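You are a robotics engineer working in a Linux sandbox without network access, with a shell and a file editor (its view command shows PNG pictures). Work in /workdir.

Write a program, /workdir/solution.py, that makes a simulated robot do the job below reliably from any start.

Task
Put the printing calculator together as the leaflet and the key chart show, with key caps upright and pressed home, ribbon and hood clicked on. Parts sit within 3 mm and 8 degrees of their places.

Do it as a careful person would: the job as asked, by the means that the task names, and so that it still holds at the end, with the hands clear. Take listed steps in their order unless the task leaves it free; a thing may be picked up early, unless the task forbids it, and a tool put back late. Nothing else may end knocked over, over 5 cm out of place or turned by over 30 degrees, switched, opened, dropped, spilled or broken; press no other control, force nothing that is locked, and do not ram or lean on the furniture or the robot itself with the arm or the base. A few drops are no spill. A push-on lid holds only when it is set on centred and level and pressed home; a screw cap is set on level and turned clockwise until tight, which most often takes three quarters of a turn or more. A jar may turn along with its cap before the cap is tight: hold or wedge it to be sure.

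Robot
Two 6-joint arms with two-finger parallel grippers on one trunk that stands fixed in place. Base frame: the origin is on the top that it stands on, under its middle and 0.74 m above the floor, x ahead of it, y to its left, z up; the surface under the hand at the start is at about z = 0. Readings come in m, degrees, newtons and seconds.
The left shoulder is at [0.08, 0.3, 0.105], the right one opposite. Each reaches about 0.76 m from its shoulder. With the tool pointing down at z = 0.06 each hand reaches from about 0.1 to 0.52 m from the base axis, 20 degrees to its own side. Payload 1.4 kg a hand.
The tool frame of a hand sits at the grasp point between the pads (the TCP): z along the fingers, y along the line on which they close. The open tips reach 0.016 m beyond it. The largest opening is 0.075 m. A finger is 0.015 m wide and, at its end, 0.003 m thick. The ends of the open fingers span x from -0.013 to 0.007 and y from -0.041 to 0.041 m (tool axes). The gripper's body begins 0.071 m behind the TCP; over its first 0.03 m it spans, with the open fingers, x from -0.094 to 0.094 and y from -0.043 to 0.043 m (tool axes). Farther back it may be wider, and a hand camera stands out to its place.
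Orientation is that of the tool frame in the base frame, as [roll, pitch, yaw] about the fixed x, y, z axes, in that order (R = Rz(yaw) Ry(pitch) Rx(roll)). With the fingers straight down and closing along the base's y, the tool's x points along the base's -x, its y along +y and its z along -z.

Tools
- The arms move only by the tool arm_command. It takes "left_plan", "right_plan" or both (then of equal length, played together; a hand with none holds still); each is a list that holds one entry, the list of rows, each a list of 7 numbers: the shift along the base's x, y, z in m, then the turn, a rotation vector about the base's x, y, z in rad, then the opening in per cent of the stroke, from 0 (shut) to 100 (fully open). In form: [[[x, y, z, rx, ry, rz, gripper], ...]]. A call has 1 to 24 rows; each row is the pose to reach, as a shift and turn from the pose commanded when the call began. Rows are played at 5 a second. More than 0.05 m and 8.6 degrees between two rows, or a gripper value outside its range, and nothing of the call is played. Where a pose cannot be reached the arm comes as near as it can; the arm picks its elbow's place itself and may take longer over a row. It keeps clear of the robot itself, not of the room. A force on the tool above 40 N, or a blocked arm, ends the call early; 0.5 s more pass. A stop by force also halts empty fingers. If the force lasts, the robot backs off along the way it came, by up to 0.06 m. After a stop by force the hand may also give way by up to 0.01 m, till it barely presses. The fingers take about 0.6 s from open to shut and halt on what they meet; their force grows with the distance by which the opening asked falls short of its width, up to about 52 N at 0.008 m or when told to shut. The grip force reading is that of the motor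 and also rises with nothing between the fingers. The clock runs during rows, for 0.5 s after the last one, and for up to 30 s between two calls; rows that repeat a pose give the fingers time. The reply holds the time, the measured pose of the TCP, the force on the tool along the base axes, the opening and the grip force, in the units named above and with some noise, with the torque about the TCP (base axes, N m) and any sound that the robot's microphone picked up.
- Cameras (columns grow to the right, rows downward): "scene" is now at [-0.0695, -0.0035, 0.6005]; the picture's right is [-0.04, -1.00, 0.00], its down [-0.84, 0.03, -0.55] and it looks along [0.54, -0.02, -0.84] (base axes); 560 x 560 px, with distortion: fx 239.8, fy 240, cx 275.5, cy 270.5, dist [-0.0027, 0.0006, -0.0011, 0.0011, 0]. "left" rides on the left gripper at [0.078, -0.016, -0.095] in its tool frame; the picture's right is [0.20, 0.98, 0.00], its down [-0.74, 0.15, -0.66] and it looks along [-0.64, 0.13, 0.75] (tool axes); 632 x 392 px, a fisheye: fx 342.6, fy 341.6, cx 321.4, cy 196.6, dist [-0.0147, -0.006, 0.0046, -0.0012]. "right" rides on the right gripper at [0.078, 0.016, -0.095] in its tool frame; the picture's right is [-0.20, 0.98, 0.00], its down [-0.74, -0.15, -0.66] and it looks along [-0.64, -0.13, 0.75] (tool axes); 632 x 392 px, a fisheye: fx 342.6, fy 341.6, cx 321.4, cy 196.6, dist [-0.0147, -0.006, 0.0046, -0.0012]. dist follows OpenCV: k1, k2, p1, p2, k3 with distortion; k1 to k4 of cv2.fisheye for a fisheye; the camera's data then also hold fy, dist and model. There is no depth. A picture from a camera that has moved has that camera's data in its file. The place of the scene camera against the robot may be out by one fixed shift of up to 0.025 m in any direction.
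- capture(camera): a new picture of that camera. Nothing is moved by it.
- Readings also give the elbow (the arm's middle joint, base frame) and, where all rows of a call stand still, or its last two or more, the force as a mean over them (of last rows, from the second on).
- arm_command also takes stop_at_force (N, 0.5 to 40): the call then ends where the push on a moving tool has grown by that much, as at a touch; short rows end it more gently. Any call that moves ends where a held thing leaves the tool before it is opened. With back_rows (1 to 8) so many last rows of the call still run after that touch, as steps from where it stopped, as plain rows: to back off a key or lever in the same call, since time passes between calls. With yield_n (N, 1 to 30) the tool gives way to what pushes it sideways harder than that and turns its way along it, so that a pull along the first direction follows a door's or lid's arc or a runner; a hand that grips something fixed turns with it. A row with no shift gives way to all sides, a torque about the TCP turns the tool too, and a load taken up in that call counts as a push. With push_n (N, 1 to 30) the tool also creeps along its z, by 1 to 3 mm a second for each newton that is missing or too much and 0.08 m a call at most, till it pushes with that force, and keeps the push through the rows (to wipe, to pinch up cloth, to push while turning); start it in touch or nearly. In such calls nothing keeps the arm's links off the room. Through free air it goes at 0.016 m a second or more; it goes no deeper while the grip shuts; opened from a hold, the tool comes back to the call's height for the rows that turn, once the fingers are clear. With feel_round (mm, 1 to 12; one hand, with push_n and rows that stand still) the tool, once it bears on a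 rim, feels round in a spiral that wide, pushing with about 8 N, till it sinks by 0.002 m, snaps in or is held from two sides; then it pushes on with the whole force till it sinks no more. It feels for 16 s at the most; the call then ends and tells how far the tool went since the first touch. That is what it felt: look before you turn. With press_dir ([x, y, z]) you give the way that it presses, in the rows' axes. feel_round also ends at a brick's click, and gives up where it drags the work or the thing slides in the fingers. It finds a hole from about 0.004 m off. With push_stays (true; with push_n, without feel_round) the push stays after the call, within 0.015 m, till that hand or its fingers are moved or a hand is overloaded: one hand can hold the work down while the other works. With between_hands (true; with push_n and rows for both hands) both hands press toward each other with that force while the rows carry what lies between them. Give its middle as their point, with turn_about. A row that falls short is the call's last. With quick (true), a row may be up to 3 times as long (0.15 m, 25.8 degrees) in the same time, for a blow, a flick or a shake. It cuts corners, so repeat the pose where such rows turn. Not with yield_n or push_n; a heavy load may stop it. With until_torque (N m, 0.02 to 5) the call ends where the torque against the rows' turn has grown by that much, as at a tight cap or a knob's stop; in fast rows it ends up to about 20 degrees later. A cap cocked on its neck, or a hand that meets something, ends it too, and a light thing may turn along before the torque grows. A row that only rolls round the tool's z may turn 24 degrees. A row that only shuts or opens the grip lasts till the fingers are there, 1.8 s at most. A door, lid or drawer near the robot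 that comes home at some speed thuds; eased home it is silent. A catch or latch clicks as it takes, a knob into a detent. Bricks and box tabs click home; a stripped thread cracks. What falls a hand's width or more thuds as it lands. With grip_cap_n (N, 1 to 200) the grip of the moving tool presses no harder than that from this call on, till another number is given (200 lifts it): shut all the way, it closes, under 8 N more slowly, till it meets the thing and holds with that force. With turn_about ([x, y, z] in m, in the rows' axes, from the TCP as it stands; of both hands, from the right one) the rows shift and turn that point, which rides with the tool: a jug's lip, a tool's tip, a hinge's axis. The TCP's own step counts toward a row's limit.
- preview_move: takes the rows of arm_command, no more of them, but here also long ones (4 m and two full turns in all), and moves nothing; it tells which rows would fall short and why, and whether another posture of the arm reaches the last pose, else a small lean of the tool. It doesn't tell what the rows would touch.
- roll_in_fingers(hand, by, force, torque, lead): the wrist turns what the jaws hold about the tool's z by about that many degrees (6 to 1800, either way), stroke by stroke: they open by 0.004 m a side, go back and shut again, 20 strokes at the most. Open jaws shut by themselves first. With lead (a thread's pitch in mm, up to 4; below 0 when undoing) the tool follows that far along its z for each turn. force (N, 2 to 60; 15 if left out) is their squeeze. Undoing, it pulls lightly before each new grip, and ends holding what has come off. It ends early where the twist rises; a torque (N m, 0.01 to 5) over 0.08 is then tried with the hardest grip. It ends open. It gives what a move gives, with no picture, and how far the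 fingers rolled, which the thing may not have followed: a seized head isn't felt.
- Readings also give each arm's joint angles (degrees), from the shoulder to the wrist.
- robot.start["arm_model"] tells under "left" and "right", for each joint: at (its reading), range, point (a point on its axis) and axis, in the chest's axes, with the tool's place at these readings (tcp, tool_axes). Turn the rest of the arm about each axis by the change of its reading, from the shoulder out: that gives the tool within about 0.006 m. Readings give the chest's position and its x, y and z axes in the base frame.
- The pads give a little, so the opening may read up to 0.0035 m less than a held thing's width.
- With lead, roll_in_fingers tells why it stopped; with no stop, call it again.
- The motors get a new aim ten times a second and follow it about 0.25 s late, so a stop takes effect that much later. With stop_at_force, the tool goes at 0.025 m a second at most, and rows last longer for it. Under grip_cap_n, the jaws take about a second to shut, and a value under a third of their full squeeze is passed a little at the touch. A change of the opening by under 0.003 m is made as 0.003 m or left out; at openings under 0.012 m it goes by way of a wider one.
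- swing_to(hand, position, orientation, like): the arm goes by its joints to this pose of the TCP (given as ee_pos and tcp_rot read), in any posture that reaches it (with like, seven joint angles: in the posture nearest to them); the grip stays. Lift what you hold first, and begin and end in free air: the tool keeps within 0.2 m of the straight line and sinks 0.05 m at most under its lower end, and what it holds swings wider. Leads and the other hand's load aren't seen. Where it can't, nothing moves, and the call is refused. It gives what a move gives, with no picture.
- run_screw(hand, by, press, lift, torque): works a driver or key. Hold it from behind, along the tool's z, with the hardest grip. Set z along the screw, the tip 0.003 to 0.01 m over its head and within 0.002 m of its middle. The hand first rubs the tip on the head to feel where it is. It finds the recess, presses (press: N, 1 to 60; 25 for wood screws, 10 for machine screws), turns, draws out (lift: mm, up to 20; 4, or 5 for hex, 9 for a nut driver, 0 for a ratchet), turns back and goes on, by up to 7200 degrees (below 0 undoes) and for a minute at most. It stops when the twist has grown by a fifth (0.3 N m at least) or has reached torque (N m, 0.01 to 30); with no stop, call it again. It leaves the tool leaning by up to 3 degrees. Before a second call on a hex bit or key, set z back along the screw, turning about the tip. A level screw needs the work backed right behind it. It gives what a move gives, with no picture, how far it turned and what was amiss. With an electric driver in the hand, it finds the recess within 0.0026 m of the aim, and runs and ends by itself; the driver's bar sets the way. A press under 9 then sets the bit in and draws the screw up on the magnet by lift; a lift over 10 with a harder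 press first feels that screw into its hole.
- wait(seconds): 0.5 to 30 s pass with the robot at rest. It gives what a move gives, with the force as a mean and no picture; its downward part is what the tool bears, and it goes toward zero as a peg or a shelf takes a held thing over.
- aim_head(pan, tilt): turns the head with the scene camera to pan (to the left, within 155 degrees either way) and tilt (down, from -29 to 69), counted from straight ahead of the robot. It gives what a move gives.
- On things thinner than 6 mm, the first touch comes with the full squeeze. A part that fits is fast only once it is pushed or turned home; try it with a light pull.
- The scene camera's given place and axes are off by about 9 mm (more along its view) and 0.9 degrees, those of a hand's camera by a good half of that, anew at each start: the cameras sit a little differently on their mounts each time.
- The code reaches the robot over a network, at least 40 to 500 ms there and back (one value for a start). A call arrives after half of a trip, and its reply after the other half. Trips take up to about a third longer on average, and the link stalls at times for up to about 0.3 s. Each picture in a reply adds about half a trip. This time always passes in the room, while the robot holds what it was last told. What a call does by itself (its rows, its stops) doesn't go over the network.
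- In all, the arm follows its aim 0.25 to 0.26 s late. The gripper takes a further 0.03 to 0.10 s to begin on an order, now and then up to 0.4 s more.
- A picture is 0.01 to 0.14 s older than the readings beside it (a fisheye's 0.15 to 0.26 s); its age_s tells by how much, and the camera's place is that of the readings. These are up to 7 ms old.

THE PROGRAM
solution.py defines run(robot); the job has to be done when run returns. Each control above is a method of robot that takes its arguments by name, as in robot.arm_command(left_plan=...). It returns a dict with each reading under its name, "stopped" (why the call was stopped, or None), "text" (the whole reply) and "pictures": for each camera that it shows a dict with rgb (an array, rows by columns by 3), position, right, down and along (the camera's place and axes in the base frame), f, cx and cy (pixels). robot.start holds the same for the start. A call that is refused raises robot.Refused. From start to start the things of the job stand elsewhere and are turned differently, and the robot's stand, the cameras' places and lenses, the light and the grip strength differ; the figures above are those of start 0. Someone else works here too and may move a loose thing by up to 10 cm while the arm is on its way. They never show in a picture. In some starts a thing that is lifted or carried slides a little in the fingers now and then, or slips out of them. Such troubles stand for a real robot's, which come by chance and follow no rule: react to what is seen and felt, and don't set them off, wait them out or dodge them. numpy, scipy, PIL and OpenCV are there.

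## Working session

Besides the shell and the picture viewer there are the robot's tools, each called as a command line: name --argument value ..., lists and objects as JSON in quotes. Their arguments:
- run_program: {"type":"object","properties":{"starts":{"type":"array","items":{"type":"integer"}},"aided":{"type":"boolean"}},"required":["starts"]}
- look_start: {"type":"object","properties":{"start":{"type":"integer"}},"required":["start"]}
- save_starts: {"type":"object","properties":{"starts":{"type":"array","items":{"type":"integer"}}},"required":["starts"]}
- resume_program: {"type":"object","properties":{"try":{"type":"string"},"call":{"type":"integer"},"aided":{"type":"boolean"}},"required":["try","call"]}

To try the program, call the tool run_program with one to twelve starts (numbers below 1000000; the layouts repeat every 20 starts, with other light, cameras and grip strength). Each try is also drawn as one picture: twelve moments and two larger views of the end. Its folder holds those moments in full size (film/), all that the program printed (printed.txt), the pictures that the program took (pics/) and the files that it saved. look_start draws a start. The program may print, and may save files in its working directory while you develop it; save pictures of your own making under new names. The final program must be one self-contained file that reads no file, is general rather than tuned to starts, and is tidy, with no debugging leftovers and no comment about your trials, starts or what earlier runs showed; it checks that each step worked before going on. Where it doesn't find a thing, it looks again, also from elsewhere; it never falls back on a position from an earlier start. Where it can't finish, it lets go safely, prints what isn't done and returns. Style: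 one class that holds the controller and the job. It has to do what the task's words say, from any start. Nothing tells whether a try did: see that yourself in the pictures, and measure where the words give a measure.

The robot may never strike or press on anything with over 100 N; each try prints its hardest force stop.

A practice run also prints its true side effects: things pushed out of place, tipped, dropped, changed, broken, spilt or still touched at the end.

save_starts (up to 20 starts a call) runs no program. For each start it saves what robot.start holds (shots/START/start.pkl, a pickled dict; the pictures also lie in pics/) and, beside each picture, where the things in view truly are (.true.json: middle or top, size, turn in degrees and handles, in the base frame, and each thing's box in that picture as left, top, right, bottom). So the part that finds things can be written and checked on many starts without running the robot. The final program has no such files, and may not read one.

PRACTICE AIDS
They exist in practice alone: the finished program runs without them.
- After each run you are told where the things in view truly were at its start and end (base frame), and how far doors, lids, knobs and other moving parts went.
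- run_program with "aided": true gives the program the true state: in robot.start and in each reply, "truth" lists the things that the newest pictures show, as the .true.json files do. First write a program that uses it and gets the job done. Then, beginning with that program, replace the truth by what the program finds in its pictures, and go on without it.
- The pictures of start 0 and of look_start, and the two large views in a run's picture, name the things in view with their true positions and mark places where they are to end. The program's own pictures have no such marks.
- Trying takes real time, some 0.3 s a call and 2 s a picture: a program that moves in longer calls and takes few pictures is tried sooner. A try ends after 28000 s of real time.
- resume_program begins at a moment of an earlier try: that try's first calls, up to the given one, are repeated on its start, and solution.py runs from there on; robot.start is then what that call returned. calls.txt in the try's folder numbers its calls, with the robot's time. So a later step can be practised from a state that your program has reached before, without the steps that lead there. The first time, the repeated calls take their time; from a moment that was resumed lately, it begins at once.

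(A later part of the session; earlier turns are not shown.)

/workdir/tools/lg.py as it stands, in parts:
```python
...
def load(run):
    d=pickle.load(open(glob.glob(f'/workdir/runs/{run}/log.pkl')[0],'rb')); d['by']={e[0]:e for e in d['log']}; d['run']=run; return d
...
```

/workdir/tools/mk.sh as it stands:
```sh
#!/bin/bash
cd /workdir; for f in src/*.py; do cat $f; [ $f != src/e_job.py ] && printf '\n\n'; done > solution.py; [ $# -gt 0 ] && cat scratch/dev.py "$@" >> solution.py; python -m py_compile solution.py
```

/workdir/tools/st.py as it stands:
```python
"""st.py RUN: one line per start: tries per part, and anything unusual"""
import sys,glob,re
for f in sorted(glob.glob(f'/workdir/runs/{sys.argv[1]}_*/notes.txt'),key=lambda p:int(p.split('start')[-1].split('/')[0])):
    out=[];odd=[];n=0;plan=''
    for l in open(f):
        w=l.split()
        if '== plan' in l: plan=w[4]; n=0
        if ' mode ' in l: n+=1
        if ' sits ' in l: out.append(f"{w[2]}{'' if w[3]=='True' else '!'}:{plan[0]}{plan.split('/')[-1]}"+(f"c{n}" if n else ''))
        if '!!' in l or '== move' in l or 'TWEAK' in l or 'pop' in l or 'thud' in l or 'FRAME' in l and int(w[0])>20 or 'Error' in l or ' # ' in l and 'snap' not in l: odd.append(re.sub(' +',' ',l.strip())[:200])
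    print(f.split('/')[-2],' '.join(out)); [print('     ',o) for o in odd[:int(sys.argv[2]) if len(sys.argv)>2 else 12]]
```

run_program --starts '[408,409,410,411,412,413,414,415,416,417,418,419]'

```text
start 408: the program ran to its end; ended at 2134 s after 914 calls; force stops 0; side effects: none; picture: runs/040_start408/film.png
truly, at the start (base frame, m): paper roll middle [0.34, -0.135, 0.028], turned -90.0 degrees; zero key cap middle [0.242, 0.28, 0.011], turned -98.0 degrees; one key cap middle [0.36, 0.28, 0.011], turned -91.0 degrees; two key cap middle [0.255, -0.12, 0.011], turned 6.0 degrees; three key cap middle [0.42, 0.22, 0.011], turned -94.0 degrees; four key cap middle [0.3, 0.28, 0.011], turned -177.0 degrees; five key cap middle [0.42, 0.34, 0.011], turned -97.0 degrees; six key cap middle [0.255, -0.24, 0.011], turned -90.0 degrees; seven key cap middle [0.36, 0.22, 0.011], turned 7.0 degrees; eight key cap middle [0.255, -0.18, 0.011], turned -93.0 degrees; nine key cap middle [0.36, 0.34, 0.011], turned -176.0 degrees; total key cap middle [0.3, 0.22, 0.011], turned -96.0 degrees; plus key cap middle [0.42, 0.28, 0.011], turned -89.0 degrees; minus key cap middle [0.3, 0.34, 0.011], turned 8.0 degrees; ribbon cassette middle [0.34, -0.235, 0.012], turned -90.0 degrees; printer hood middle [0.423, -0.18, 0.016], turned -90.0 degrees
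truly, at the end (base frame, m): paper roll middle [0.457, 0.049, 0.078], turned -90.0 degrees; zero key cap middle [0.245, 0.071, 0.04], turned -90.0 degrees; one key cap middle [0.276, 0.102, 0.046], turned -89.0 degrees; two key cap middle [0.276, 0.071, 0.046], turned -90.0 degrees; three key cap middle [0.276, 0.04, 0.046], turned -90.0 degrees; four key cap middle [0.307, 0.102, 0.052], turned -90.0 degrees; five key cap middle [0.307, 0.071, 0.052], turned -90.0 degrees; six key cap middle [0.307, 0.04, 0.052], turned -90.0 degrees; seven key cap middle [0.338, 0.102, 0.058], turned -90.0 degrees; eight key cap middle [0.338, 0.071, 0.058], turned -91.0 degrees; nine key cap middle [0.338, 0.04, 0.058], turned -90.0 degrees; total key cap middle [0.276, 0.0, 0.046], turned -90.0 degrees; plus key cap middle [0.307, 0.0, 0.052], turned -90.0 degrees; minus key cap middle [0.338, 0.0, 0.058], turned -90.0 degrees; printer hood middle [0.389, 0.05, 0.062], turned -90.0 degrees; key tray middle [0.34, 0.28, 0.006], turned -90.0 degrees
setback: roll does not go onto its mount
setback: roll does not lie between the fingers
setback: 8 does not lie between the fingers
setback: 8 does not lie between the fingers
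setback: the fingers do not get round 2
setback: the fingers do not get round 2
setback: 2 is askew between the fingers
setback: 2 does not lie between the fingers
the calculator is put together

start 409: the program ran to its end; ended at 926 s after 445 calls; force stops 0; side effects: none; picture: runs/040_start409/film.png
truly, at the start (base frame, m): paper roll middle [0.34, -0.085, 0.028], turned -90.0 degrees; zero key cap middle [0.227, 0.347, 0.011], turned -98.0 degrees; one key cap middle [0.345, 0.347, 0.011], turned -91.0 degrees; two key cap middle [0.255, -0.07, 0.011], turned 6.0 degrees; three key cap middle [0.405, 0.288, 0.011], turned -94.0 degrees; four key cap middle [0.285, 0.347, 0.011], turned -177.0 degrees; five key cap middle [0.405, 0.408, 0.011], turned -97.0 degrees; six key cap middle [0.255, -0.19, 0.011], turned -90.0 degrees; seven key cap middle [0.345, 0.287, 0.011], turned 7.0 degrees; eight key cap middle [0.255, -0.13, 0.011], turned -93.0 degrees; nine key cap middle [0.345, 0.407, 0.011], turned -176.0 degrees; total key cap middle [0.285, 0.287, 0.011], turned -96.0 degrees; plus key cap middle [0.405, 0.348, 0.011], turned -89.0 degrees; minus key cap middle [0.285, 0.407, 0.011], turned 8.0 degrees; ribbon cassette middle [0.34, -0.185, 0.012], turned -90.0 degrees; printer hood middle [0.423, -0.13, 0.016], turned -90.0 degrees
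truly, at the end (base frame, m): paper roll middle [0.457, 0.101, 0.078], turned -90.0 degrees; zero key cap middle [0.245, 0.121, 0.04], turned -90.0 degrees; one key cap middle [0.276, 0.152, 0.046], turned -90.0 degrees; two key cap middle [0.276, 0.121, 0.046], turned -90.0 degrees; three key cap middle [0.276, 0.09, 0.046], turned -90.0 degrees; four key cap middle [0.307, 0.152, 0.052], turned -91.0 degrees; five key cap middle [0.307, 0.121, 0.052], turned -90.0 degrees; six key cap middle [0.307, 0.09, 0.052], turned -90.0 degrees; seven key cap middle [0.338, 0.152, 0.058], turned -90.0 degrees; eight key cap middle [0.338, 0.121, 0.058], turned -90.0 degrees; nine key cap middle [0.338, 0.09, 0.058], turned -90.0 degrees; total key cap middle [0.276, 0.05, 0.046], turned -90.0 degrees; plus key cap middle [0.307, 0.05, 0.052], turned -90.0 degrees; minus key cap middle [0.338, 0.05, 0.058], turned -90.0 degrees; printer hood middle [0.389, 0.1, 0.062], turned -90.0 degrees; key tray middle [0.325, 0.347, 0.006], turned -90.0 degrees
the calculator is put together

start 410: the program ran to its end; ended at 828 s after 431 calls; force stops 0; side effects: none; picture: runs/040_start410/film.png
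truly, at the start (base frame, m): paper roll middle [0.34, -0.235, 0.028], turned -90.0 degrees; zero key cap middle [0.236, 0.219, 0.011], turned -99.0 degrees; one key cap middle [0.354, 0.216, 0.011], turned -92.0 degrees; two key cap middle [0.255, -0.22, 0.011], turned 6.0 degrees; three key cap middle [0.412, 0.155, 0.011], turned -95.0 degrees; four key cap middle [0.294, 0.217, 0.011], turned -178.0 degrees; five key cap middle [0.415, 0.275, 0.011], turned -98.0 degrees; six key cap middle [0.255, -0.34, 0.011], turned -90.0 degrees; seven key cap middle [0.352, 0.156, 0.011], turned 6.0 degrees; eight key cap middle [0.255, -0.28, 0.011], turned -93.0 degrees; nine key cap middle [0.355, 0.276, 0.011], turned -177.0 degrees; total key cap middle [0.292, 0.157, 0.011], turned -97.0 degrees; plus key cap middle [0.414, 0.215, 0.011], turned -90.0 degrees; minus key cap middle [0.295, 0.277, 0.011], turned 7.0 degrees; ribbon cassette middle [0.34, -0.335, 0.012], turned -90.0 degrees; printer hood middle [0.423, -0.28, 0.016], turned -90.0 degrees
truly, at the end (base frame, m): paper roll middle [0.457, -0.05, 0.078], turned -90.0 degrees; zero key cap middle [0.245, -0.029, 0.04], turned -90.0 degrees; one key cap middle [0.276, 0.002, 0.046], turned -90.0 degrees; two key cap middle [0.276, -0.029, 0.046], turned -90.0 degrees; three key cap middle [0.276, -0.06, 0.046], turned -90.0 degrees; four key cap middle [0.307, 0.002, 0.052], turned -90.0 degrees; five key cap middle [0.307, -0.029, 0.052], turned -90.0 degrees; six key cap middle [0.307, -0.06, 0.052], turned -90.0 degrees; seven key cap middle [0.338, 0.002, 0.058], turned -90.0 degrees; eight key cap middle [0.338, -0.029, 0.058], turned -90.0 degrees; nine key cap middle [0.338, -0.06, 0.058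], turned -90.0 degrees; total key cap middle [0.276, -0.1, 0.046], turned -90.0 degrees; plus key cap middle [0.307, -0.1, 0.052], turned -90.0 degrees; minus key cap middle [0.338, -0.1, 0.058], turned -90.0 degrees; printer hood middle [0.389, -0.05, 0.062], turned -90.0 degrees; hood tray middle [0.34, -0.28, 0.006], turned -90.0 degrees
the calculator is put together

start 411: the program ran to its end; ended at 972 s after 467 calls; force stops 0; side effects: none; picture: runs/040_start411/film.png
truly, at the start (base frame, m): paper roll middle [0.34, -0.185, 0.028], turned -90.0 degrees; zero key cap middle [0.236, 0.229, 0.011], turned -97.0 degrees; one key cap middle [0.354, 0.232, 0.011], turned -90.0 degrees; two key cap middle [0.255, -0.17, 0.011], turned 6.0 degrees; three key cap middle [0.415, 0.173, 0.011], turned -93.0 degrees; four key cap middle [0.294, 0.231, 0.011], turned -176.0 degrees; five key cap middle [0.412, 0.293, 0.011], turned -96.0 degrees; six key cap middle [0.255, -0.29, 0.011], turned -90.0 degrees; seven key cap middle [0.355, 0.172, 0.011], turned 8.0 degrees; eight key cap middle [0.255, -0.23, 0.011], turned -93.0 degrees; nine key cap middle [0.352, 0.292, 0.011], turned -175.0 degrees; total key cap middle [0.295, 0.171, 0.011], turned -95.0 degrees; plus key cap middle [0.414, 0.233, 0.011], turned -88.0 degrees; minus key cap middle [0.292, 0.291, 0.011], turned 9.0 degrees; ribbon cassette middle [0.34, -0.285, 0.012], turned -90.0 degrees; printer hood middle [0.423, -0.23, 0.016], turned -90.0 degrees
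truly, at the end (base frame, m): paper roll middle [0.457, 0.0, 0.078], turned -90.0 degrees; zero key cap middle [0.245, 0.021, 0.04], turned -90.0 degrees; one key cap middle [0.276, 0.052, 0.046], turned -90.0 degrees; two key cap middle [0.276, 0.021, 0.046], turned -90.0 degrees; three key cap middle [0.276, -0.01, 0.046], turned -90.0 degrees; four key cap middle [0.307, 0.052, 0.052], turned -90.0 degrees; five key cap middle [0.307, 0.021, 0.052], turned -90.0 degrees; six key cap middle [0.307, -0.01, 0.052], turned -90.0 degrees; seven key cap middle [0.338, 0.052, 0.058], turned -90.0 degrees; eight key cap middle [0.338, 0.021, 0.058], turned -90.0 degrees; nine key cap middle [0.338, -0.01, 0.058], turned -90.0 degrees; total key cap middle [0.276, -0.05, 0.046], turned -90.0 degrees; plus key cap middle [0.307, -0.05, 0.052], turned -90.0 degrees; minus key cap middle [0.338, -0.05, 0.058], turned -90.0 degrees; printer hood middle [0.389, 0.0, 0.062], turned -90.0 degrees; key tray middle [0.334, 0.231, 0.006], turned -89.0 degrees
the calculator is put together

start 412: the program ran to its end; ended at 858 s after 429 calls; force stops 0; side effects: none; picture: runs/040_start412/film.png
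truly, at the start (base frame, m): paper roll middle [0.34, -0.185, 0.028], turned -90.0 degrees; zero key cap middle [0.234, 0.243, 0.011], turned -101.0 degrees; one key cap middle [0.352, 0.237, 0.011], turned -94.0 degrees; two key cap middle [0.255, -0.17, 0.011], turned 6.0 degrees; three key cap middle [0.409, 0.174, 0.011], turned -97.0 degrees; four key cap middle [0.292, 0.24, 0.011], turned -180.0 degrees; five key cap middle [0.414, 0.294, 0.011], turned -100.0 degrees; six key cap middle [0.255, -0.29, 0.011], turned -90.0 degrees; seven key cap middle [0.349, 0.177, 0.011], turned 4.0 degrees; eight key cap middle [0.255, -0.23, 0.011], turned -93.0 degrees; nine key cap middle [0.354, 0.297, 0.011], turned -179.0 degrees; total key cap middle [0.289, 0.18, 0.011], turned -99.0 degrees; plus key cap middle [0.412, 0.234, 0.011], turned -92.0 degrees; minus key cap middle [0.294, 0.3, 0.011], turned 5.0 degrees; ribbon cassette middle [0.34, -0.285, 0.012], turned -90.0 degrees; printer hood middle [0.423, -0.23, 0.016], turned -90.0 degrees
truly, at the end (base frame, m): paper roll middle [0.457, 0.0, 0.078], turned -90.0 degrees; zero key cap middle [0.245, 0.021, 0.04], turned -89.0 degrees; one key cap middle [0.276, 0.052, 0.046], turned -90.0 degrees; two key cap middle [0.276, 0.021, 0.046], turned -90.0 degrees; three key cap middle [0.276, -0.01, 0.046], turned -90.0 degrees; four key cap middle [0.307, 0.052, 0.052], turned -90.0 degrees; five key cap middle [0.307, 0.021, 0.052], turned -90.0 degrees; six key cap middle [0.307, -0.01, 0.052], turned -89.0 degrees; seven key cap middle [0.338, 0.052, 0.058], turned -90.0 degrees; eight key cap middle [0.338, 0.021, 0.058], turned -90.0 degrees; nine key cap middle [0.338, -0.01, 0.058], turned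 -90.0 degrees; total key cap middle [0.276, -0.05, 0.046], turned -90.0 degrees; plus key cap middle [0.307, -0.05, 0.052], turned -89.0 degrees; minus key cap middle [0.338, -0.05, 0.058], turned -90.0 degrees; printer hood middle [0.389, 0.0, 0.062], turned -90.0 degrees; hood tray middle [0.34, -0.23, 0.006], turned -90.0 degrees
the calculator is put together

start 413: the program ran to its end; ended at 1066 s after 473 calls; force stops 0; side effects: none; picture: runs/040_start413/film.png
truly, at the start (base frame, m): paper roll middle [0.34, -0.085, 0.028], turned -90.0 degrees; zero key cap middle [0.236, 0.338, 0.011], turned -96.0 degrees; one key cap middle [0.354, 0.342, 0.011], turned -89.0 degrees; two key cap middle [0.255, -0.07, 0.011], turned 6.0 degrees; three key cap middle [0.416, 0.285, 0.011], turned -92.0 degrees; four key cap middle [0.294, 0.34, 0.011], turned -175.0 degrees; five key cap middle [0.411, 0.405, 0.011], turned -95.0 degrees; six key cap middle [0.255, -0.19, 0.011], turned -90.0 degrees; seven key cap middle [0.356, 0.283, 0.011], turned 9.0 degrees; eight key cap middle [0.255, -0.13, 0.011], turned -93.0 degrees; nine key cap middle [0.351, 0.402, 0.011], turned -174.0 degrees; total key cap middle [0.296, 0.28, 0.011], turned -94.0 degrees; plus key cap middle [0.414, 0.345, 0.011], turned -87.0 degrees; minus key cap middle [0.291, 0.4, 0.011], turned 10.0 degrees; ribbon cassette middle [0.34, -0.185, 0.012], turned -90.0 degrees; printer hood middle [0.423, -0.13, 0.016], turned -90.0 degrees
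truly, at the end (base frame, m): paper roll middle [0.457, 0.101, 0.078], turned -90.0 degrees; zero key cap middle [0.245, 0.121, 0.04], turned -89.0 degrees; one key cap middle [0.276, 0.152, 0.046], turned -90.0 degrees; two key cap middle [0.276, 0.121, 0.046], turned -90.0 degrees; three key cap middle [0.276, 0.09, 0.046], turned -90.0 degrees; four key cap middle [0.307, 0.152, 0.052], turned -90.0 degrees; five key cap middle [0.307, 0.121, 0.052], turned -90.0 degrees; six key cap middle [0.307, 0.09, 0.052], turned -90.0 degrees; seven key cap middle [0.338, 0.152, 0.058], turned -90.0 degrees; eight key cap middle [0.338, 0.121, 0.058], turned -89.0 degrees; nine key cap middle [0.338, 0.09, 0.058], turned -90.0 degrees; total key cap middle [0.276, 0.05, 0.046], turned -90.0 degrees; plus key cap middle [0.307, 0.05, 0.052], turned -90.0 degrees; minus key cap middle [0.338, 0.05, 0.058], turned -90.0 degrees; printer hood middle [0.389, 0.1, 0.062], turned -90.0 degrees; key tray middle [0.334, 0.342, 0.006], turned -88.0 degrees
the calculator is put together

start 414: the program ran to its end; ended at 995 s after 444 calls; force stops 0; side effects: none; picture: runs/040_start414/film.png
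truly, at the start (base frame, m): paper roll middle [0.34, -0.285, 0.028], turned -90.0 degrees; zero key cap middle [0.241, 0.156, 0.011], turned -98.0 degrees; one key cap middle [0.359, 0.156, 0.011], turned -91.0 degrees; two key cap middle [0.255, -0.27, 0.011], turned 6.0 degrees; three key cap middle [0.42, 0.096, 0.011], turned -94.0 degrees; four key cap middle [0.299, 0.156, 0.011], turned -177.0 degrees; five key cap middle [0.419, 0.216, 0.011], turned -97.0 degrees; six key cap middle [0.255, -0.39, 0.011], turned -90.0 degrees; seven key cap middle [0.36, 0.096, 0.011], turned 7.0 degrees; eight key cap middle [0.255, -0.33, 0.011], turned -93.0 degrees; nine key cap middle [0.359, 0.216, 0.011], turned -176.0 degrees; total key cap middle [0.3, 0.096, 0.011], turned -96.0 degrees; plus key cap middle [0.419, 0.156, 0.011], turned -89.0 degrees; minus key cap middle [0.299, 0.216, 0.011], turned 8.0 degrees; ribbon cassette middle [0.34, -0.385, 0.012], turned -90.0 degrees; printer hood middle [0.423, -0.33, 0.016], turned -90.0 degrees
truly, at the end (base frame, m): paper roll middle [0.457, -0.1, 0.078], turned -89.0 degrees; zero key cap middle [0.245, -0.079, 0.04], turned -90.0 degrees; one key cap middle [0.276, -0.048, 0.046], turned -91.0 degrees; two key cap middle [0.276, -0.079, 0.046], turned -90.0 degrees; three key cap middle [0.276, -0.11, 0.046], turned -90.0 degrees; four key cap middle [0.307, -0.048, 0.052], turned -90.0 degrees; five key cap middle [0.307, -0.079, 0.052], turned -90.0 degrees; six key cap middle [0.307, -0.11, 0.052], turned -90.0 degrees; seven key cap middle [0.338, -0.048, 0.058], turned -91.0 degrees; eight key cap middle [0.338, -0.079, 0.058], turned -90.0 degrees; nine key cap middle [0.338, -0.11, 0.058],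 turned -90.0 degrees; total key cap middle [0.276, -0.15, 0.046], turned -89.0 degrees; plus key cap middle [0.307, -0.15, 0.052], turned -91.0 degrees; minus key cap middle [0.338, -0.15, 0.058], turned -91.0 degrees; printer hood middle [0.389, -0.1, 0.062], turned -90.0 degrees; hood tray middle [0.34, -0.33, 0.006], turned -90.0 degrees
the calculator is put together

start 415: the program ran to its end; ended at 1023 s after 442 calls; force stops 0; side effects: none; picture: runs/040_start415/film.png
truly, at the start (base frame, m): paper roll middle [0.34, -0.085, 0.028], turned -90.0 degrees; zero key cap middle [0.231, 0.328, 0.011], turned -99.0 degrees; one key cap middle [0.349, 0.325, 0.011], turned -92.0 degrees; two key cap middle [0.255, -0.07, 0.011], turned 6.0 degrees; three key cap middle [0.408, 0.263, 0.011], turned -95.0 degrees; four key cap middle [0.289, 0.326, 0.011], turned -178.0 degrees; five key cap middle [0.411, 0.383, 0.011], turned -98.0 degrees; six key cap middle [0.255, -0.19, 0.011], turned -90.0 degrees; seven key cap middle [0.348, 0.265, 0.011], turned 6.0 degrees; eight key cap middle [0.255, -0.13, 0.011], turned -93.0 degrees; nine key cap middle [0.351, 0.385, 0.011], turned -177.0 degrees; total key cap middle [0.288, 0.266, 0.011], turned -97.0 degrees; plus key cap middle [0.409, 0.323, 0.011], turned -90.0 degrees; minus key cap middle [0.291, 0.386, 0.011], turned 7.0 degrees; ribbon cassette middle [0.34, -0.185, 0.012], turned -90.0 degrees; printer hood middle [0.423, -0.13, 0.016], turned -90.0 degrees
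truly, at the end (base frame, m): paper roll middle [0.458, 0.1, 0.078], turned -90.0 degrees; zero key cap middle [0.245, 0.121, 0.04], turned -90.0 degrees; one key cap middle [0.276, 0.152, 0.046], turned -91.0 degrees; two key cap middle [0.276, 0.121, 0.046], turned -91.0 degrees; three key cap middle [0.276, 0.09, 0.046], turned -90.0 degrees; four key cap middle [0.307, 0.152, 0.052], turned -90.0 degrees; five key cap middle [0.307, 0.121, 0.052], turned -90.0 degrees; six key cap middle [0.307, 0.09, 0.052], turned -90.0 degrees; seven key cap middle [0.338, 0.152, 0.058], turned -90.0 degrees; eight key cap middle [0.338, 0.121, 0.058], turned -90.0 degrees; nine key cap middle [0.338, 0.09, 0.058], turned -90.0 degrees; total key cap middle [0.276, 0.05, 0.046], turned -90.0 degrees; plus key cap middle [0.307, 0.05, 0.052], turned -90.0 degrees; minus key cap middle [0.338, 0.05, 0.058], turned -90.0 degrees; printer hood middle [0.389, 0.1, 0.062], turned -90.0 degrees; key tray middle [0.329, 0.325, 0.006], turned -91.0 degrees
the calculator is put together

start 416: the program ran to its end; ended at 911 s after 425 calls; force stops 0; side effects: none; picture: runs/040_start416/film.png
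truly, at the start (base frame, m): paper roll middle [0.34, -0.185, 0.028], turned -90.0 degrees; zero key cap middle [0.229, 0.262, 0.011], turned -103.0 degrees; one key cap middle [0.347, 0.253, 0.011], turned -96.0 degrees; two key cap middle [0.255, -0.17, 0.011], turned 6.0 degrees; three key cap middle [0.401, 0.188, 0.011], turned -99.0 degrees; four key cap middle [0.287, 0.258, 0.011], turned 178.0 degrees; five key cap middle [0.411, 0.307, 0.011], turned -102.0 degrees; six key cap middle [0.255, -0.29, 0.011], turned -90.0 degrees; seven key cap middle [0.342, 0.193, 0.011], turned 2.0 degrees; eight key cap middle [0.255, -0.23, 0.011], turned -93.0 degrees; nine key cap middle [0.352, 0.312, 0.011], turned 179.0 degrees; total key cap middle [0.282, 0.198, 0.011], turned -101.0 degrees; plus key cap middle [0.406, 0.248, 0.011], turned -94.0 degrees; minus key cap middle [0.292, 0.317, 0.011], turned 3.0 degrees; ribbon cassette middle [0.34, -0.285, 0.012], turned -90.0 degrees; printer hood middle [0.423, -0.23, 0.016], turned -90.0 degrees
truly, at the end (base frame, m): paper roll middle [0.458, -0.001, 0.078], turned -90.0 degrees; zero key cap middle [0.245, 0.021, 0.04], turned -90.0 degrees; one key cap middle [0.276, 0.052, 0.046], turned -90.0 degrees; two key cap middle [0.276, 0.021, 0.046], turned -90.0 degrees; three key cap middle [0.276, -0.01, 0.046], turned -90.0 degrees; four key cap middle [0.307, 0.052, 0.052], turned -90.0 degrees; five key cap middle [0.307, 0.021, 0.052], turned -90.0 degrees; six key cap middle [0.307, -0.01, 0.052], turned -90.0 degrees; seven key cap middle [0.338, 0.052, 0.058], turned -90.0 degrees; eight key cap middle [0.338, 0.021, 0.058], turned -90.0 degrees; nine key cap middle [0.338, -0.01, 0.058],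 turned -89.0 degrees; total key cap middle [0.276, -0.05, 0.046], turned -90.0 degrees; plus key cap middle [0.307, -0.05, 0.052], turned -90.0 degrees; minus key cap middle [0.338, -0.05, 0.058], turned -90.0 degrees; printer hood middle [0.389, 0.0, 0.062], turned -90.0 degrees; key tray middle [0.327, 0.254, 0.006], turned -95.0 degrees
the calculator is put together

start 417: the program ran to its end; ended at 840 s after 424 calls; force stops 0; side effects: none; picture: runs/040_start417/film.png
truly, at the start (base frame, m): paper roll middle [0.34, -0.185, 0.028], turned -90.0 degrees; zero key cap middle [0.242, 0.23, 0.011], turned -98.0 degrees; one key cap middle [0.36, 0.23, 0.011], turned -91.0 degrees; two key cap middle [0.255, -0.17, 0.011], turned 6.0 degrees; three key cap middle [0.42, 0.17, 0.011], turned -94.0 degrees; four key cap middle [0.3, 0.23, 0.011], turned -177.0 degrees; five key cap middle [0.42, 0.29, 0.011], turned -97.0 degrees; six key cap middle [0.255, -0.29, 0.011], turned -90.0 degrees; seven key cap middle [0.36, 0.17, 0.011], turned 7.0 degrees; eight key cap middle [0.255, -0.23, 0.011], turned -93.0 degrees; nine key cap middle [0.36, 0.29, 0.011], turned -176.0 degrees; total key cap middle [0.3, 0.17, 0.011], turned -96.0 degrees; plus key cap middle [0.42, 0.23, 0.011], turned -89.0 degrees; minus key cap middle [0.3, 0.29, 0.011], turned 8.0 degrees; ribbon cassette middle [0.34, -0.285, 0.012], turned -90.0 degrees; printer hood middle [0.423, -0.23, 0.016], turned -90.0 degrees
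truly, at the end (base frame, m): paper roll middle [0.457, 0.0, 0.078], turned -90.0 degrees; zero key cap middle [0.245, 0.021, 0.04], turned -89.0 degrees; one key cap middle [0.276, 0.052, 0.046], turned -90.0 degrees; two key cap middle [0.276, 0.021, 0.046], turned -90.0 degrees; three key cap middle [0.276, -0.01, 0.046], turned -89.0 degrees; four key cap middle [0.307, 0.052, 0.052], turned -90.0 degrees; five key cap middle [0.307, 0.021, 0.052], turned -90.0 degrees; six key cap middle [0.307, -0.01, 0.052], turned -90.0 degrees; seven key cap middle [0.338, 0.052, 0.058], turned -90.0 degrees; eight key cap middle [0.338, 0.021, 0.058], turned -90.0 degrees; nine key cap middle [0.338, -0.01, 0.058], turned -90.0 degrees; total key cap middle [0.276, -0.05, 0.046], turned -90.0 degrees; plus key cap middle [0.307, -0.05, 0.052], turned -91.0 degrees; minus key cap middle [0.338, -0.05, 0.058], turned -90.0 degrees; printer hood middle [0.389, 0.0, 0.062], turned -90.0 degrees; key tray middle [0.34, 0.23, 0.006], turned -90.0 degrees
the calculator is put together

start 418: the program ran to its end; ended at 918 s after 472 calls; force stops 0; side effects: none; picture: runs/040_start418/film.png
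truly, at the start (base frame, m): paper roll middle [0.34, -0.085, 0.028], turned -90.0 degrees; zero key cap middle [0.234, 0.344, 0.011], turned -96.0 degrees; one key cap middle [0.352, 0.348, 0.011], turned -89.0 degrees; two key cap middle [0.255, -0.07, 0.011], turned 6.0 degrees; three key cap middle [0.414, 0.291, 0.011], turned -92.0 degrees; four key cap middle [0.292, 0.346, 0.011], turned -175.0 degrees; five key cap middle [0.41, 0.411, 0.011], turned -95.0 degrees; six key cap middle [0.255, -0.19, 0.011], turned -90.0 degrees; seven key cap middle [0.354, 0.288, 0.011], turned 9.0 degrees; eight key cap middle [0.255, -0.13, 0.011], turned -93.0 degrees; nine key cap middle [0.35, 0.408, 0.011], turned -174.0 degrees; total key cap middle [0.294, 0.286, 0.011], turned -94.0 degrees; plus key cap middle [0.412, 0.351, 0.011], turned -87.0 degrees; minus key cap middle [0.29, 0.406, 0.011], turned 10.0 degrees; ribbon cassette middle [0.34, -0.185, 0.012], turned -90.0 degrees; printer hood middle [0.423, -0.13, 0.016], turned -90.0 degrees
truly, at the end (base frame, m): paper roll middle [0.457, 0.1, 0.078], turned -90.0 degrees; zero key cap middle [0.245, 0.121, 0.04], turned -90.0 degrees; one key cap middle [0.276, 0.152, 0.046], turned -90.0 degrees; two key cap middle [0.276, 0.121, 0.046], turned -90.0 degrees; three key cap middle [0.276, 0.09, 0.046], turned -90.0 degrees; four key cap middle [0.307, 0.152, 0.052], turned -90.0 degrees; five key cap middle [0.307, 0.121, 0.052], turned -90.0 degrees; six key cap middle [0.307, 0.09, 0.052], turned -90.0 degrees; seven key cap middle [0.338, 0.152, 0.058], turned -90.0 degrees; eight key cap middle [0.338, 0.121, 0.058], turned -90.0 degrees; nine key cap middle [0.338, 0.09, 0.058], turned -91.0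 degrees; total key cap middle [0.276, 0.05, 0.046], turned -90.0 degrees; plus key cap middle [0.307, 0.05, 0.052], turned -90.0 degrees; minus key cap middle [0.338, 0.05, 0.058], turned -90.0 degrees; printer hood middle [0.389, 0.1, 0.062], turned -90.0 degrees; key tray middle [0.332, 0.348, 0.006], turned -88.0 degrees
the calculator is put together

start 419: the program ran to its end; ended at 846 s after 433 calls; force stops 0; side effects: none; picture: runs/040_start419/film.png
truly, at the start (base frame, m): paper roll middle [0.34, -0.185, 0.028], turned -90.0 degrees; zero key cap middle [0.237, 0.247, 0.011], turned -96.0 degrees; one key cap middle [0.355, 0.25, 0.011], turned -89.0 degrees; two key cap middle [0.255, -0.17, 0.011], turned 6.0 degrees; three key cap middle [0.416, 0.192, 0.011], turned -92.0 degrees; four key cap middle [0.295, 0.248, 0.011], turned -175.0 degrees; five key cap middle [0.413, 0.312, 0.011], turned -95.0 degrees; six key cap middle [0.255, -0.29, 0.011], turned -90.0 degrees; seven key cap middle [0.356, 0.19, 0.011], turned 9.0 degrees; eight key cap middle [0.255, -0.23, 0.011], turned -93.0 degrees; nine key cap middle [0.353, 0.31, 0.011], turned -174.0 degrees; total key cap middle [0.296, 0.188, 0.011], turned -94.0 degrees; plus key cap middle [0.415, 0.252, 0.011], turned -87.0 degrees; minus key cap middle [0.293, 0.308, 0.011], turned 10.0 degrees; ribbon cassette middle [0.34, -0.285, 0.012], turned -90.0 degrees; printer hood middle [0.423, -0.23, 0.016], turned -90.0 degrees
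truly, at the end (base frame, m): paper roll middle [0.457, 0.0, 0.078], turned -90.0 degrees; zero key cap middle [0.245, 0.021, 0.04], turned -90.0 degrees; one key cap middle [0.276, 0.052, 0.046], turned -90.0 degrees; two key cap middle [0.276, 0.021, 0.046], turned -90.0 degrees; three key cap middle [0.276, -0.01, 0.046], turned -90.0 degrees; four key cap middle [0.307, 0.052, 0.052], turned -89.0 degrees; five key cap middle [0.307, 0.021, 0.052], turned -90.0 degrees; six key cap middle [0.307, -0.01, 0.052], turned -90.0 degrees; seven key cap middle [0.338, 0.052, 0.058], turned -90.0 degrees; eight key cap middle [0.338, 0.021, 0.058], turned -90.0 degrees; nine key cap middle [0.338, -0.01, 0.058], turned -89.0 degrees; total key cap middle [0.276, -0.05, 0.046], turned -90.0 degrees; plus key cap middle [0.307, -0.05, 0.052], turned -90.0 degrees; minus key cap middle [0.338, -0.05, 0.058], turned -90.0 degrees; printer hood middle [0.389, 0.0, 0.062], turned -90.0 degrees; key tray middle [0.334, 0.25, 0.006], turned -88.0 degrees
the calculator is put together
```

```bash
cd /workdir && grep -il "leant\|thud\|pop" runs/040_*/* 2>/dev/null | head; ls runs/040_start408 | head; tools/mk.sh scratch/e7.py
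```

```text
runs/040_start408/solution.py
runs/040_start409/solution.py
runs/040_start410/solution.py
runs/040_start411/film.png
runs/040_start411/solution.py
runs/040_start412/solution.py
runs/040_start413/solution.py
runs/040_start414/film.png
runs/040_start414/solution.py
runs/040_start415/solution.py
calls.txt
film
film.png
pics
printed.txt
solution.py
```

View /workdir/runs/040_start408/film.png

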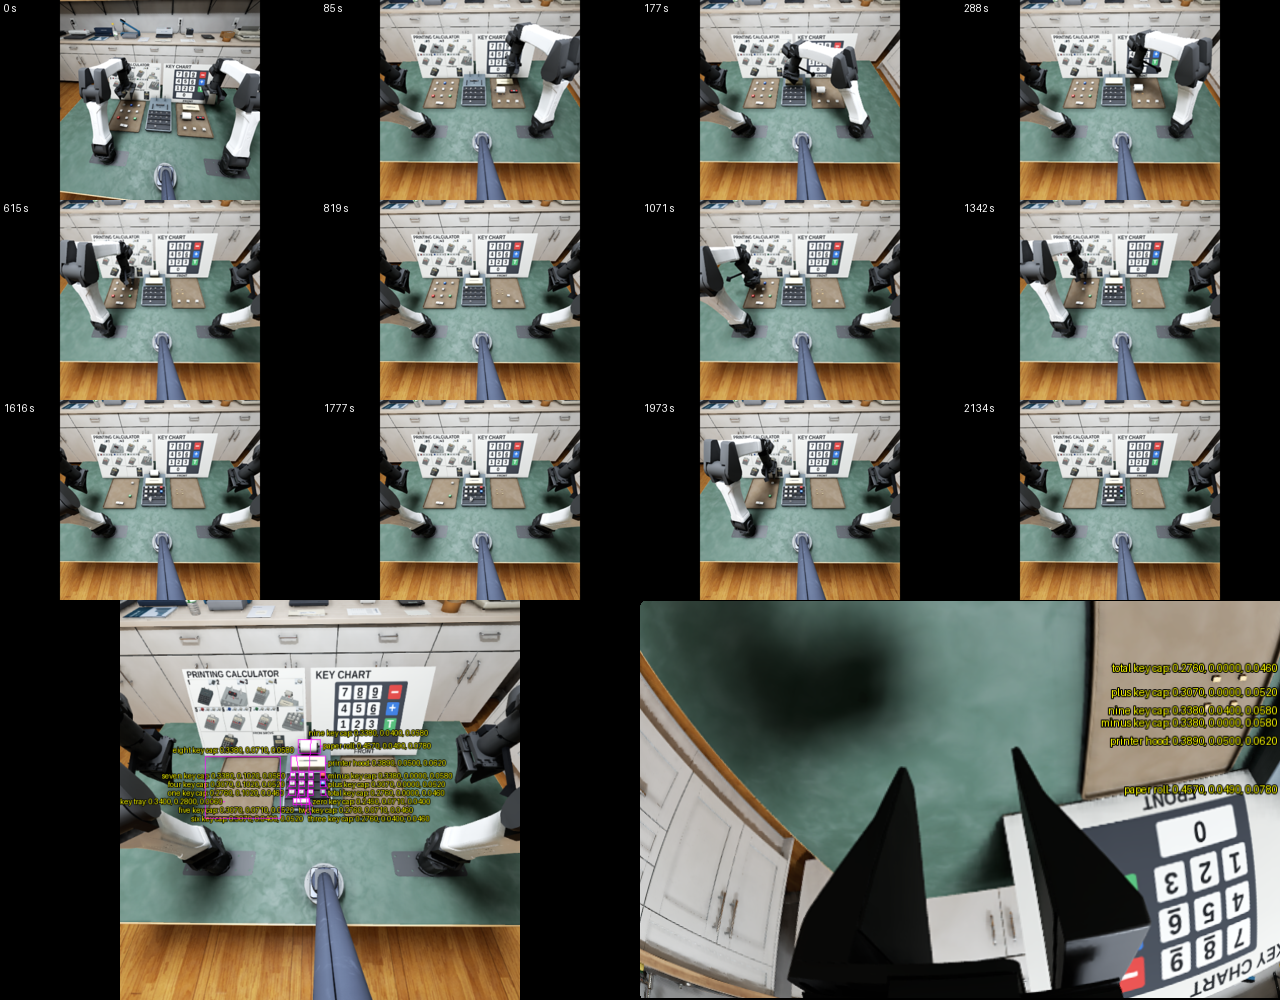

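run_program --starts '[408]' --aided true

```text
start 408: the program ran to its end; ended at 907 s after 426 calls; force stops 0; side effects: none; picture: runs/041_start408/film.png
truly, at the start (base frame, m): paper roll middle [0.34, -0.135, 0.028], turned -90.0 degrees; zero key cap middle [0.242, 0.28, 0.011], turned -98.0 degrees; one key cap middle [0.36, 0.28, 0.011], turned -91.0 degrees; two key cap middle [0.255, -0.12, 0.011], turned 6.0 degrees; three key cap middle [0.42, 0.22, 0.011], turned -94.0 degrees; four key cap middle [0.3, 0.28, 0.011], turned -177.0 degrees; five key cap middle [0.42, 0.34, 0.011], turned -97.0 degrees; six key cap middle [0.255, -0.24, 0.011], turned -90.0 degrees; seven key cap middle [0.36, 0.22, 0.011], turned 7.0 degrees; eight key cap middle [0.255, -0.18, 0.011], turned -93.0 degrees; nine key cap middle [0.36, 0.34, 0.011], turned -176.0 degrees; total key cap middle [0.3, 0.22, 0.011], turned -96.0 degrees; plus key cap middle [0.42, 0.28, 0.011], turned -89.0 degrees; minus key cap middle [0.3, 0.34, 0.011], turned 8.0 degrees; ribbon cassette middle [0.34, -0.235, 0.012], turned -90.0 degrees; printer hood middle [0.423, -0.18, 0.016], turned -90.0 degrees
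truly, at the end (base frame, m): paper roll middle [0.457, 0.05, 0.078], turned -90.0 degrees; zero key cap middle [0.245, 0.071, 0.04], turned -90.0 degrees; one key cap middle [0.276, 0.102, 0.046], turned -90.0 degrees; two key cap middle [0.276, 0.071, 0.046], turned -90.0 degrees; three key cap middle [0.276, 0.04, 0.046], turned -90.0 degrees; four key cap middle [0.307, 0.102, 0.052], turned -90.0 degrees; five key cap middle [0.307, 0.071, 0.052], turned -90.0 degrees; six key cap middle [0.307, 0.04, 0.052], turned -90.0 degrees; seven key cap middle [0.338, 0.102, 0.058], turned -90.0 degrees; eight key cap middle [0.338, 0.071, 0.058], turned -90.0 degrees; nine key cap middle [0.338, 0.04, 0.058], turned -90.0 degrees; total key cap middle [0.276, 0.0, 0.046], turned -90.0 degrees; plus key cap middle [0.307, 0.0, 0.052], turned -91.0 degrees; minus key cap middle [0.338, 0.0, 0.058], turned -89.0 degrees; printer hood middle [0.389, 0.05, 0.062], turned -90.0 degrees; key tray middle [0.34, 0.279, 0.006], turned -90.0 degrees
the calculator is put together
calls 426 pictures 118 cpu 130 clock 907.1
```

```bash
cd /workdir && tools/mk.sh && md5sum solution.py; head -5 runs/040_start408/calls.txt; sed -n 85,200p runs/040_start408/calls.txt | cut -c1-160 | awk '{printf "%s | ", $0} END{print ""}' | cut -c1-5000; ls runs/040_start408/pics | head -8; ls runs/040_start408/pics | wc -l; cat runs/040_start408/pics/$(ls runs/040_start408/pics | grep json | sed -n 20p); python tools/st.py 041
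```

```text
42b7f80f551f5384372c16a9deb19746  solution.py
1 2.6 s arm_command
2 5.3 s arm_command
3 6.8 s aim_head
4 7.2 s capture
5 11.6 s arm_command
85 198.6 s arm_command | 86 201.1 s arm_command | 87 201.4 s capture | 88 203.5 s arm_command | 89 205.2 s arm_command | 90 206.3 s preview_move | 91 211.6 s arm_command | 92 212.0 s capture | 93 213.9 s arm_command | 94 214.3 s capture | 95 216.6 s arm_command | 96 217.0 s capture | 97 219.0 s arm_command | 98 219.4 s capture | 99 221.5 s arm_command | 100 221.9 s capture | 101 224.0 s arm_command | 102 224.3 s capture | 103 226.4 s arm_command | 104 226.7 s capture | 105 228.7 s arm_command | 106 229.1 s capture | 107 231.1 s arm_command | 108 231.5 s capture | 109 233.6 s arm_command | 110 233.9 s capture | 111 235.9 s arm_command | 112 236.3 s capture | 113 238.3 s arm_command | 114 238.7 s capture | 115 240.7 s arm_command | 116 241.1 s capture | 117 243.1 s arm_command | 118 243.4 s capture | 119 245.5 s arm_command | 120 245.8 s capture | 121 249.9 s arm_command | 122 252.4 s arm_command | 123 253.9 s arm_command | 124 255.8 s arm_command | 125 257.6 s arm_command | 126 262.1 s arm_command | 127 262.5 s capture | 128 263.3 s preview_move | 129 266.8 s arm_command | 130 267.1 s capture | 131 267.7 s preview_move | 132 271.6 s arm_command | 133 272.0 s capture | 134 288.1 s preview_move | 135 291.5 s arm_command | 136 291.9 s capture | 137 292.5 s preview_move | 138 296.1 s arm_command | 139 296.4 s capture | 140 325.6 s preview_move | 141 326.0 s preview_move | 142 328.5 s arm_command | 143 328.9 s capture | 144 330.3 s arm_command | 145 332.9 s arm_command | 146 333.3 s capture | 147 334.8 s arm_command | 148 335.1 s capture | 149 336.7 s arm_command | 150 337.1 s capture | 151 339.2 s arm_command | 152 340.8 s arm_command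 | 153 341.3 s preview_move | 154 343.6 s arm_command | 155 345.8 s arm_command | 156 347.4 s arm_command | 157 349.2 s arm_command | 158 350.9 s arm_command | 159 355.0 s arm_command | 160 355.4 s capture | 161 356.1 s preview_move | 162 359.4 s arm_command | 163 359.8 s capture | 164 360.4 s preview_move | 165 364.3 s arm_command | 166 364.6 s capture | 167 393.8 s preview_move | 168 394.2 s preview_move | 169 396.7 s arm_command | 170 397.1 s capture | 171 398.5 s arm_command | 172 401.0 s arm_command | 173 401.3 s capture | 174 403.1 s arm_command | 175 403.4 s capture | 176 405.5 s arm_command | 177 409.8 s arm_command | 178 410.2 s capture | 179 410.9 s preview_move | 180 414.2 s arm_command | 181 414.5 s capture | 182 415.1 s preview_move | 183 418.8 s arm_command | 184 419.2 s capture | 185 442.2 s preview_move | 186 442.6 s preview_move | 187 445.1 s arm_command | 188 445.4 s capture | 189 448.9 s preview_move | 190 453.3 s arm_command | 191 453.7 s capture | 192 466.5 s arm_command | 193 466.9 s preview_move | 194 467.3 s preview_move | 195 472.6 s arm_command | 196 473.0 s capture | 197 489.1 s arm_command | 198 489.5 s preview_move | 199 489.9 s preview_move | 200 494.4 s arm_command | 
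000_left.json
000_left.png
000_right.json
000_right.png
000_scene.json
000_scene.png
005_scene.json
005_scene.png
552
{"position": [0.2751, 0.0708, 0.1703], "right": [0.1907, 0.9738, 0.1236], "down": [0.464, -0.2004, 0.8629], "along": [0.8651, -0.1072, -0.4901], "f": 342.6, "cx": 321.4, "cy": 196.6, "fy": 341.6, "dist": [-0.0147, -0.006, 0.0046, -0.0012], "model": "fisheye", "age_s": 0.195}041_start408 ribbon:r20c2 hood:r20c1 roll:r20c1 7:l10c1 8:r20c1 9:l10c1 -:l10c1 4:l10c1 5:l10c1 6:r10c1 +:l10c2 1:l10c1 2:r10c1 3:l10c1 T:l10c1 0:l5c1
```

```bash
cd /workdir && python - <<'E'
import sys,json,glob; sys.path.insert(0,'/workdir/tools')
from lg import *
R='runs/040_start408/pics/'
fs=sorted(glob.glob(R+'*.json'),key=lambda f:int(f.split('/')[-1].split('_')[0]))
for f in fs:
    n=int(f.split('/')[-1].split('_')[0])
    if 80<n<125: j=json.load(open(f)); print(f[len(R):],j['position'],j['along'])
E
sed -n 85,135p runs/041_start408/calls.txt | awk '{printf "%s | ", $0} END{print ""}'; awk '$1>=80 && $1<=125' runs/041_start408/notes.txt | cut -c1-200
```

```text
083_right.json [0.4045, -0.289, 0.0888] [0.1559, 0.8812, -0.4464]
089_right.json [0.3706, -0.0562, 0.1762] [0.1455, 0.8902, -0.4316]
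092_right.json [0.3691, -0.0563, 0.1585] [0.1356, 0.8846, -0.4463]
094_right.json [0.3686, -0.0566, 0.1366] [0.1434, 0.8933, -0.426]
100_right.json [0.3688, -0.0583, 0.1717] [0.147, 0.8964, -0.4183]
105_right.json [0.322, -0.2535, 0.1288] [0.1503, 0.9459, -0.2877]
106_scene.json [-0.0695, -0.0001, 0.6004] [0.5441, -0.0003, -0.839]
109_right.json [0.3227, -0.253, 0.0733] [0.1465, 0.9493, -0.278]
115_right.json [0.4406, -0.0656, 0.1787] [0.1524, 0.9556, -0.2522]
117_right.json [0.4416, -0.065, 0.1812] [0.1547, 0.9575, -0.2435]
119_right.json [0.4407, -0.0642, 0.1632] [0.141, 0.9471, -0.2883]
121_right.json [0.4352, -0.0687, 0.1726] [0.1387, 0.9455, -0.2945]
123_right.json [0.4344, -0.069, 0.1725] [0.1374, 0.9444, -0.2986]
85 190.3 s capture | 86 194.5 s capture | 87 196.0 s arm_command | 88 198.4 s arm_command | 89 198.8 s capture | 90 200.3 s arm_command | 91 200.7 s capture | 92 202.8 s arm_command | 93 204.4 s arm_command | 94 205.4 s preview_move | 95 210.7 s arm_command | 96 211.1 s capture | 97 217.1 s arm_command | 98 217.4 s capture | 99 223.4 s arm_command | 100 223.7 s capture | 101 227.5 s arm_command | 102 227.8 s capture | 103 229.6 s arm_command | 104 231.5 s arm_command | 105 233.2 s arm_command | 106 233.6 s capture | 107 240.7 s arm_command | 108 241.1 s preview_move | 109 241.4 s preview_move | 110 246.1 s arm_command | 111 246.5 s capture | 112 252.0 s capture | 113 253.7 s arm_command | 114 255.3 s arm_command | 115 255.7 s capture | 116 257.8 s arm_command | 117 259.3 s arm_command | 118 259.9 s preview_move | 119 265.1 s arm_command | 120 265.4 s capture | 121 271.4 s arm_command | 122 271.8 s capture | 123 277.8 s arm_command | 124 278.2 s capture | 125 282.2 s arm_command | 126 283.7 s arm_command | 127 285.5 s arm_command | 128 287.2 s arm_command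 | 129 287.6 s capture | 130 293.8 s arm_command | 131 294.2 s preview_move | 132 294.6 s preview_move | 133 298.3 s arm_command | 134 298.6 s capture | 135 302.8 s capture | 
81 sits hood True [ 0.12  0.04  0.1   0.04 -0.21  0.12] q 0.74 0.92 reg 0.72 657
83 == plan roll r90/20 spare 24 merit 36 [  -8.86 -187.69   28.88] [ 0.  0. -0.]
85 scan 2:0.86 roll:0.70
93 picked q 0.88 0.88 [-0.91 -1.05  0.07] 47.3
96   off [-0.4   2.25 52.42  0.14 -0.77  0.25] inhand [-0.86 -0.03 -1.22  0.04] q 0.92 0.92 reg 0.82 417 F [-2.6, -2.1, -2.9]
98   off [ 0.75 -1.11 35.03 -0.57  0.85 -0.03] inhand [-0.84 -0.07 -1.24 -0.08] q 0.91 0.91 reg 0.83 402 F [0.8, 1.0, -0.6]
99   mode c
100   off [ 1.28 -1.3  27.04 -0.25 -0.29 -0.3 ] inhand [-1.01 -0.04 -1.18 -0.01] q 0.85 0.85 reg 0.80 345 F [-3.1, -2.7, -1.6]
102   off [-0.11  0.3   0.12  0.35 -0.31 -0.05] inhand [-0.91 -0.06 -1.19 -0.02] q 0.69 0.69 reg 0.65 168 F [1.2, 1.3, 0.4]
102   pressed True
106 sits roll True [ 0.5  -0.29  0.39  0.27  0.42  0.04] q 0.77 0.77 reg 0.72 359
109 == plan 7 l-0/10 spare 24 merit 39 [  7.14 176.54  11.21] [ 0.    0.   97.28]
111 scan 7:0.92 1:0.94 3:0.88 +:0.90 T:0.87 0:0.80 -:0.78 9:0.65 3:0.63
117 picked q 0.82 0.94 [ 0.9  -2.62 -0.09] 16.1
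120   off [ 0.96 -2.25 29.11 -0.82  0.4  -0.  ] inhand [ 0.43 -0.01 -2.83  0.17] q 0.80 0.81 reg 0.69 504 F [-0.5, -1.0, -0.4]
122   off [ 1.11  0.56 12.11 -0.19 -0.44 -0.15] inhand [ 0.47 -0.13 -2.9  -0.4 ] q 0.85 0.87 reg 0.73 533 F [0.7, -0.1, 0.0]
123   mode c
124   off [ 0.07 -0.42  2.01 -0.2  -0.54  0.1 ] inhand [ 0.44 -0.14 -2.96 -0.57] q 0.81 0.86 reg 0.74 540 F [0.6, -0.7, 5.6]
125    # arm_command None ['heard: snap']
125   pressed True
```

```bash
cd /workdir && cat > scratch/t6.py <<'E'
import sys,json,glob; sys.path.insert(0,'/workdir/tools')
from lg import *
def pics(run):
    R=f'/workdir/runs/{run}/'
    fs=sorted(glob.glob(R+'pics/*.json'),key=lambda f:int(f.split('/')[-1].split('_')[0]))[3:]
    calls=[l.split() for l in open(R+'calls.txt')]; caps=[c for c in calls if c[3]=='capture']
    assert len(caps)==len(fs),(len(caps),len(fs))
    return {int(c[0]):(float(c[1]),f) for c,f in zip(caps,fs)}
if __name__=='__main__':
    P=pics(sys.argv[1])
    for n,(t,f) in P.items():
        if int(sys.argv[2])<=n<=int(sys.argv[3]): j=json.load(open(f)); print(n,t,f.split('/')[-1],j['position'],j['along'])
E
python scratch/t6.py 040_start408 78 178
```

```text
79 182.2 100_right.json [0.3688, -0.0583, 0.1717] [0.147, 0.8964, -0.4183]
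83 192.5 105_right.json [0.322, -0.2535, 0.1288] [0.1503, 0.9459, -0.2877]
84 197.1 106_scene.json [-0.0695, -0.0001, 0.6004] [0.5441, -0.0003, -0.839]
87 201.4 109_right.json [0.3227, -0.253, 0.0733] [0.1465, 0.9493, -0.278]
92 212.0 115_right.json [0.4406, -0.0656, 0.1787] [0.1524, 0.9556, -0.2522]
94 214.3 117_right.json [0.4416, -0.065, 0.1812] [0.1547, 0.9575, -0.2435]
96 217.0 119_right.json [0.4407, -0.0642, 0.1632] [0.141, 0.9471, -0.2883]
98 219.4 121_right.json [0.4352, -0.0687, 0.1726] [0.1387, 0.9455, -0.2945]
100 221.9 123_right.json [0.4344, -0.069, 0.1725] [0.1374, 0.9444, -0.2986]
102 224.3 126_right.json [0.4332, -0.0699, 0.1786] [0.1403, 0.9467, -0.29]
104 226.7 128_right.json [0.4326, -0.0704, 0.1806] [0.1407, 0.9472, -0.2883]
106 229.1 130_right.json [0.432, -0.0706, 0.1822] [0.1413, 0.9475, -0.2867]
108 231.5 132_right.json [0.4314, -0.0711, 0.1832] [0.1407, 0.9471, -0.2884]
110 233.9 134_right.json [0.431, -0.0717, 0.1856] [0.142, 0.9481, -0.2846]
112 236.3 137_right.json [0.4283, -0.0725, 0.1901] [0.1493, 0.9473, -0.2837]
114 238.7 139_right.json [0.4282, -0.0726, 0.1899] [0.149, 0.9471, -0.2844]
116 241.1 141_right.json [0.4281, -0.0726, 0.1901] [0.1491, 0.9471, -0.2842]
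118 243.4 143_right.json [0.4281, -0.0728, 0.1907] [0.1491, 0.9472, -0.2837]
120 245.8 145_right.json [0.4271, -0.0731, 0.191] [0.1488, 0.947, -0.285]
127 262.5 153_scene.json [-0.0695, -0.0001, 0.6004] [0.5441, -0.0003, -0.839]
130 267.1 156_right.json [0.2988, -0.0956, 0.1999] [0.7763, -0.1132, -0.6202]
133 272.0 159_right.json [0.3499, -0.1984, 0.1859] [0.3633, 0.7275, -0.5821]
136 291.9 163_right.json [0.2576, -0.1044, 0.192] [0.7731, -0.104, -0.6257]
139 296.4 166_right.json [0.3075, -0.2105, 0.1871] [0.3646, 0.7324, -0.575]
143 328.9 171_right.json [0.3332, -0.201, 0.1841] [0.1907, 0.687, -0.7011]
146 333.3 174_right.json [0.3364, -0.2006, 0.1286] [0.1954, 0.6799, -0.7068]
148 335.1 176_right.json [0.333, -0.2016, 0.123] [0.1885, 0.6769, -0.7116]
150 337.1 178_right.json [0.3312, -0.2009, 0.1256] [0.1886, 0.6823, -0.7063]
160 355.4 189_scene.json [-0.0695, -0.0001, 0.6004] [0.5441, -0.0003, -0.839]
163 359.8 192_right.json [0.241, -0.1153, 0.1933] [0.7707, -0.109, -0.6278]
166 364.6 195_right.json [0.2915, -0.2182, 0.1824] [0.3571, 0.7249, -0.589]
170 397.1 200_right.json [0.322, -0.1892, 0.1972] [0.1579, 0.5243, -0.8368]
173 401.3 203_right.json [0.3249, -0.1897, 0.1426] [0.1639, 0.5245, -0.8355]
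175 403.4 205_right.json [0.3217, -0.1902, 0.1355] [0.1466, 0.5138, -0.8453]
178 410.2 208_scene.json [-0.0695, -0.0001, 0.6004] [0.5441, -0.0003, -0.839]
```

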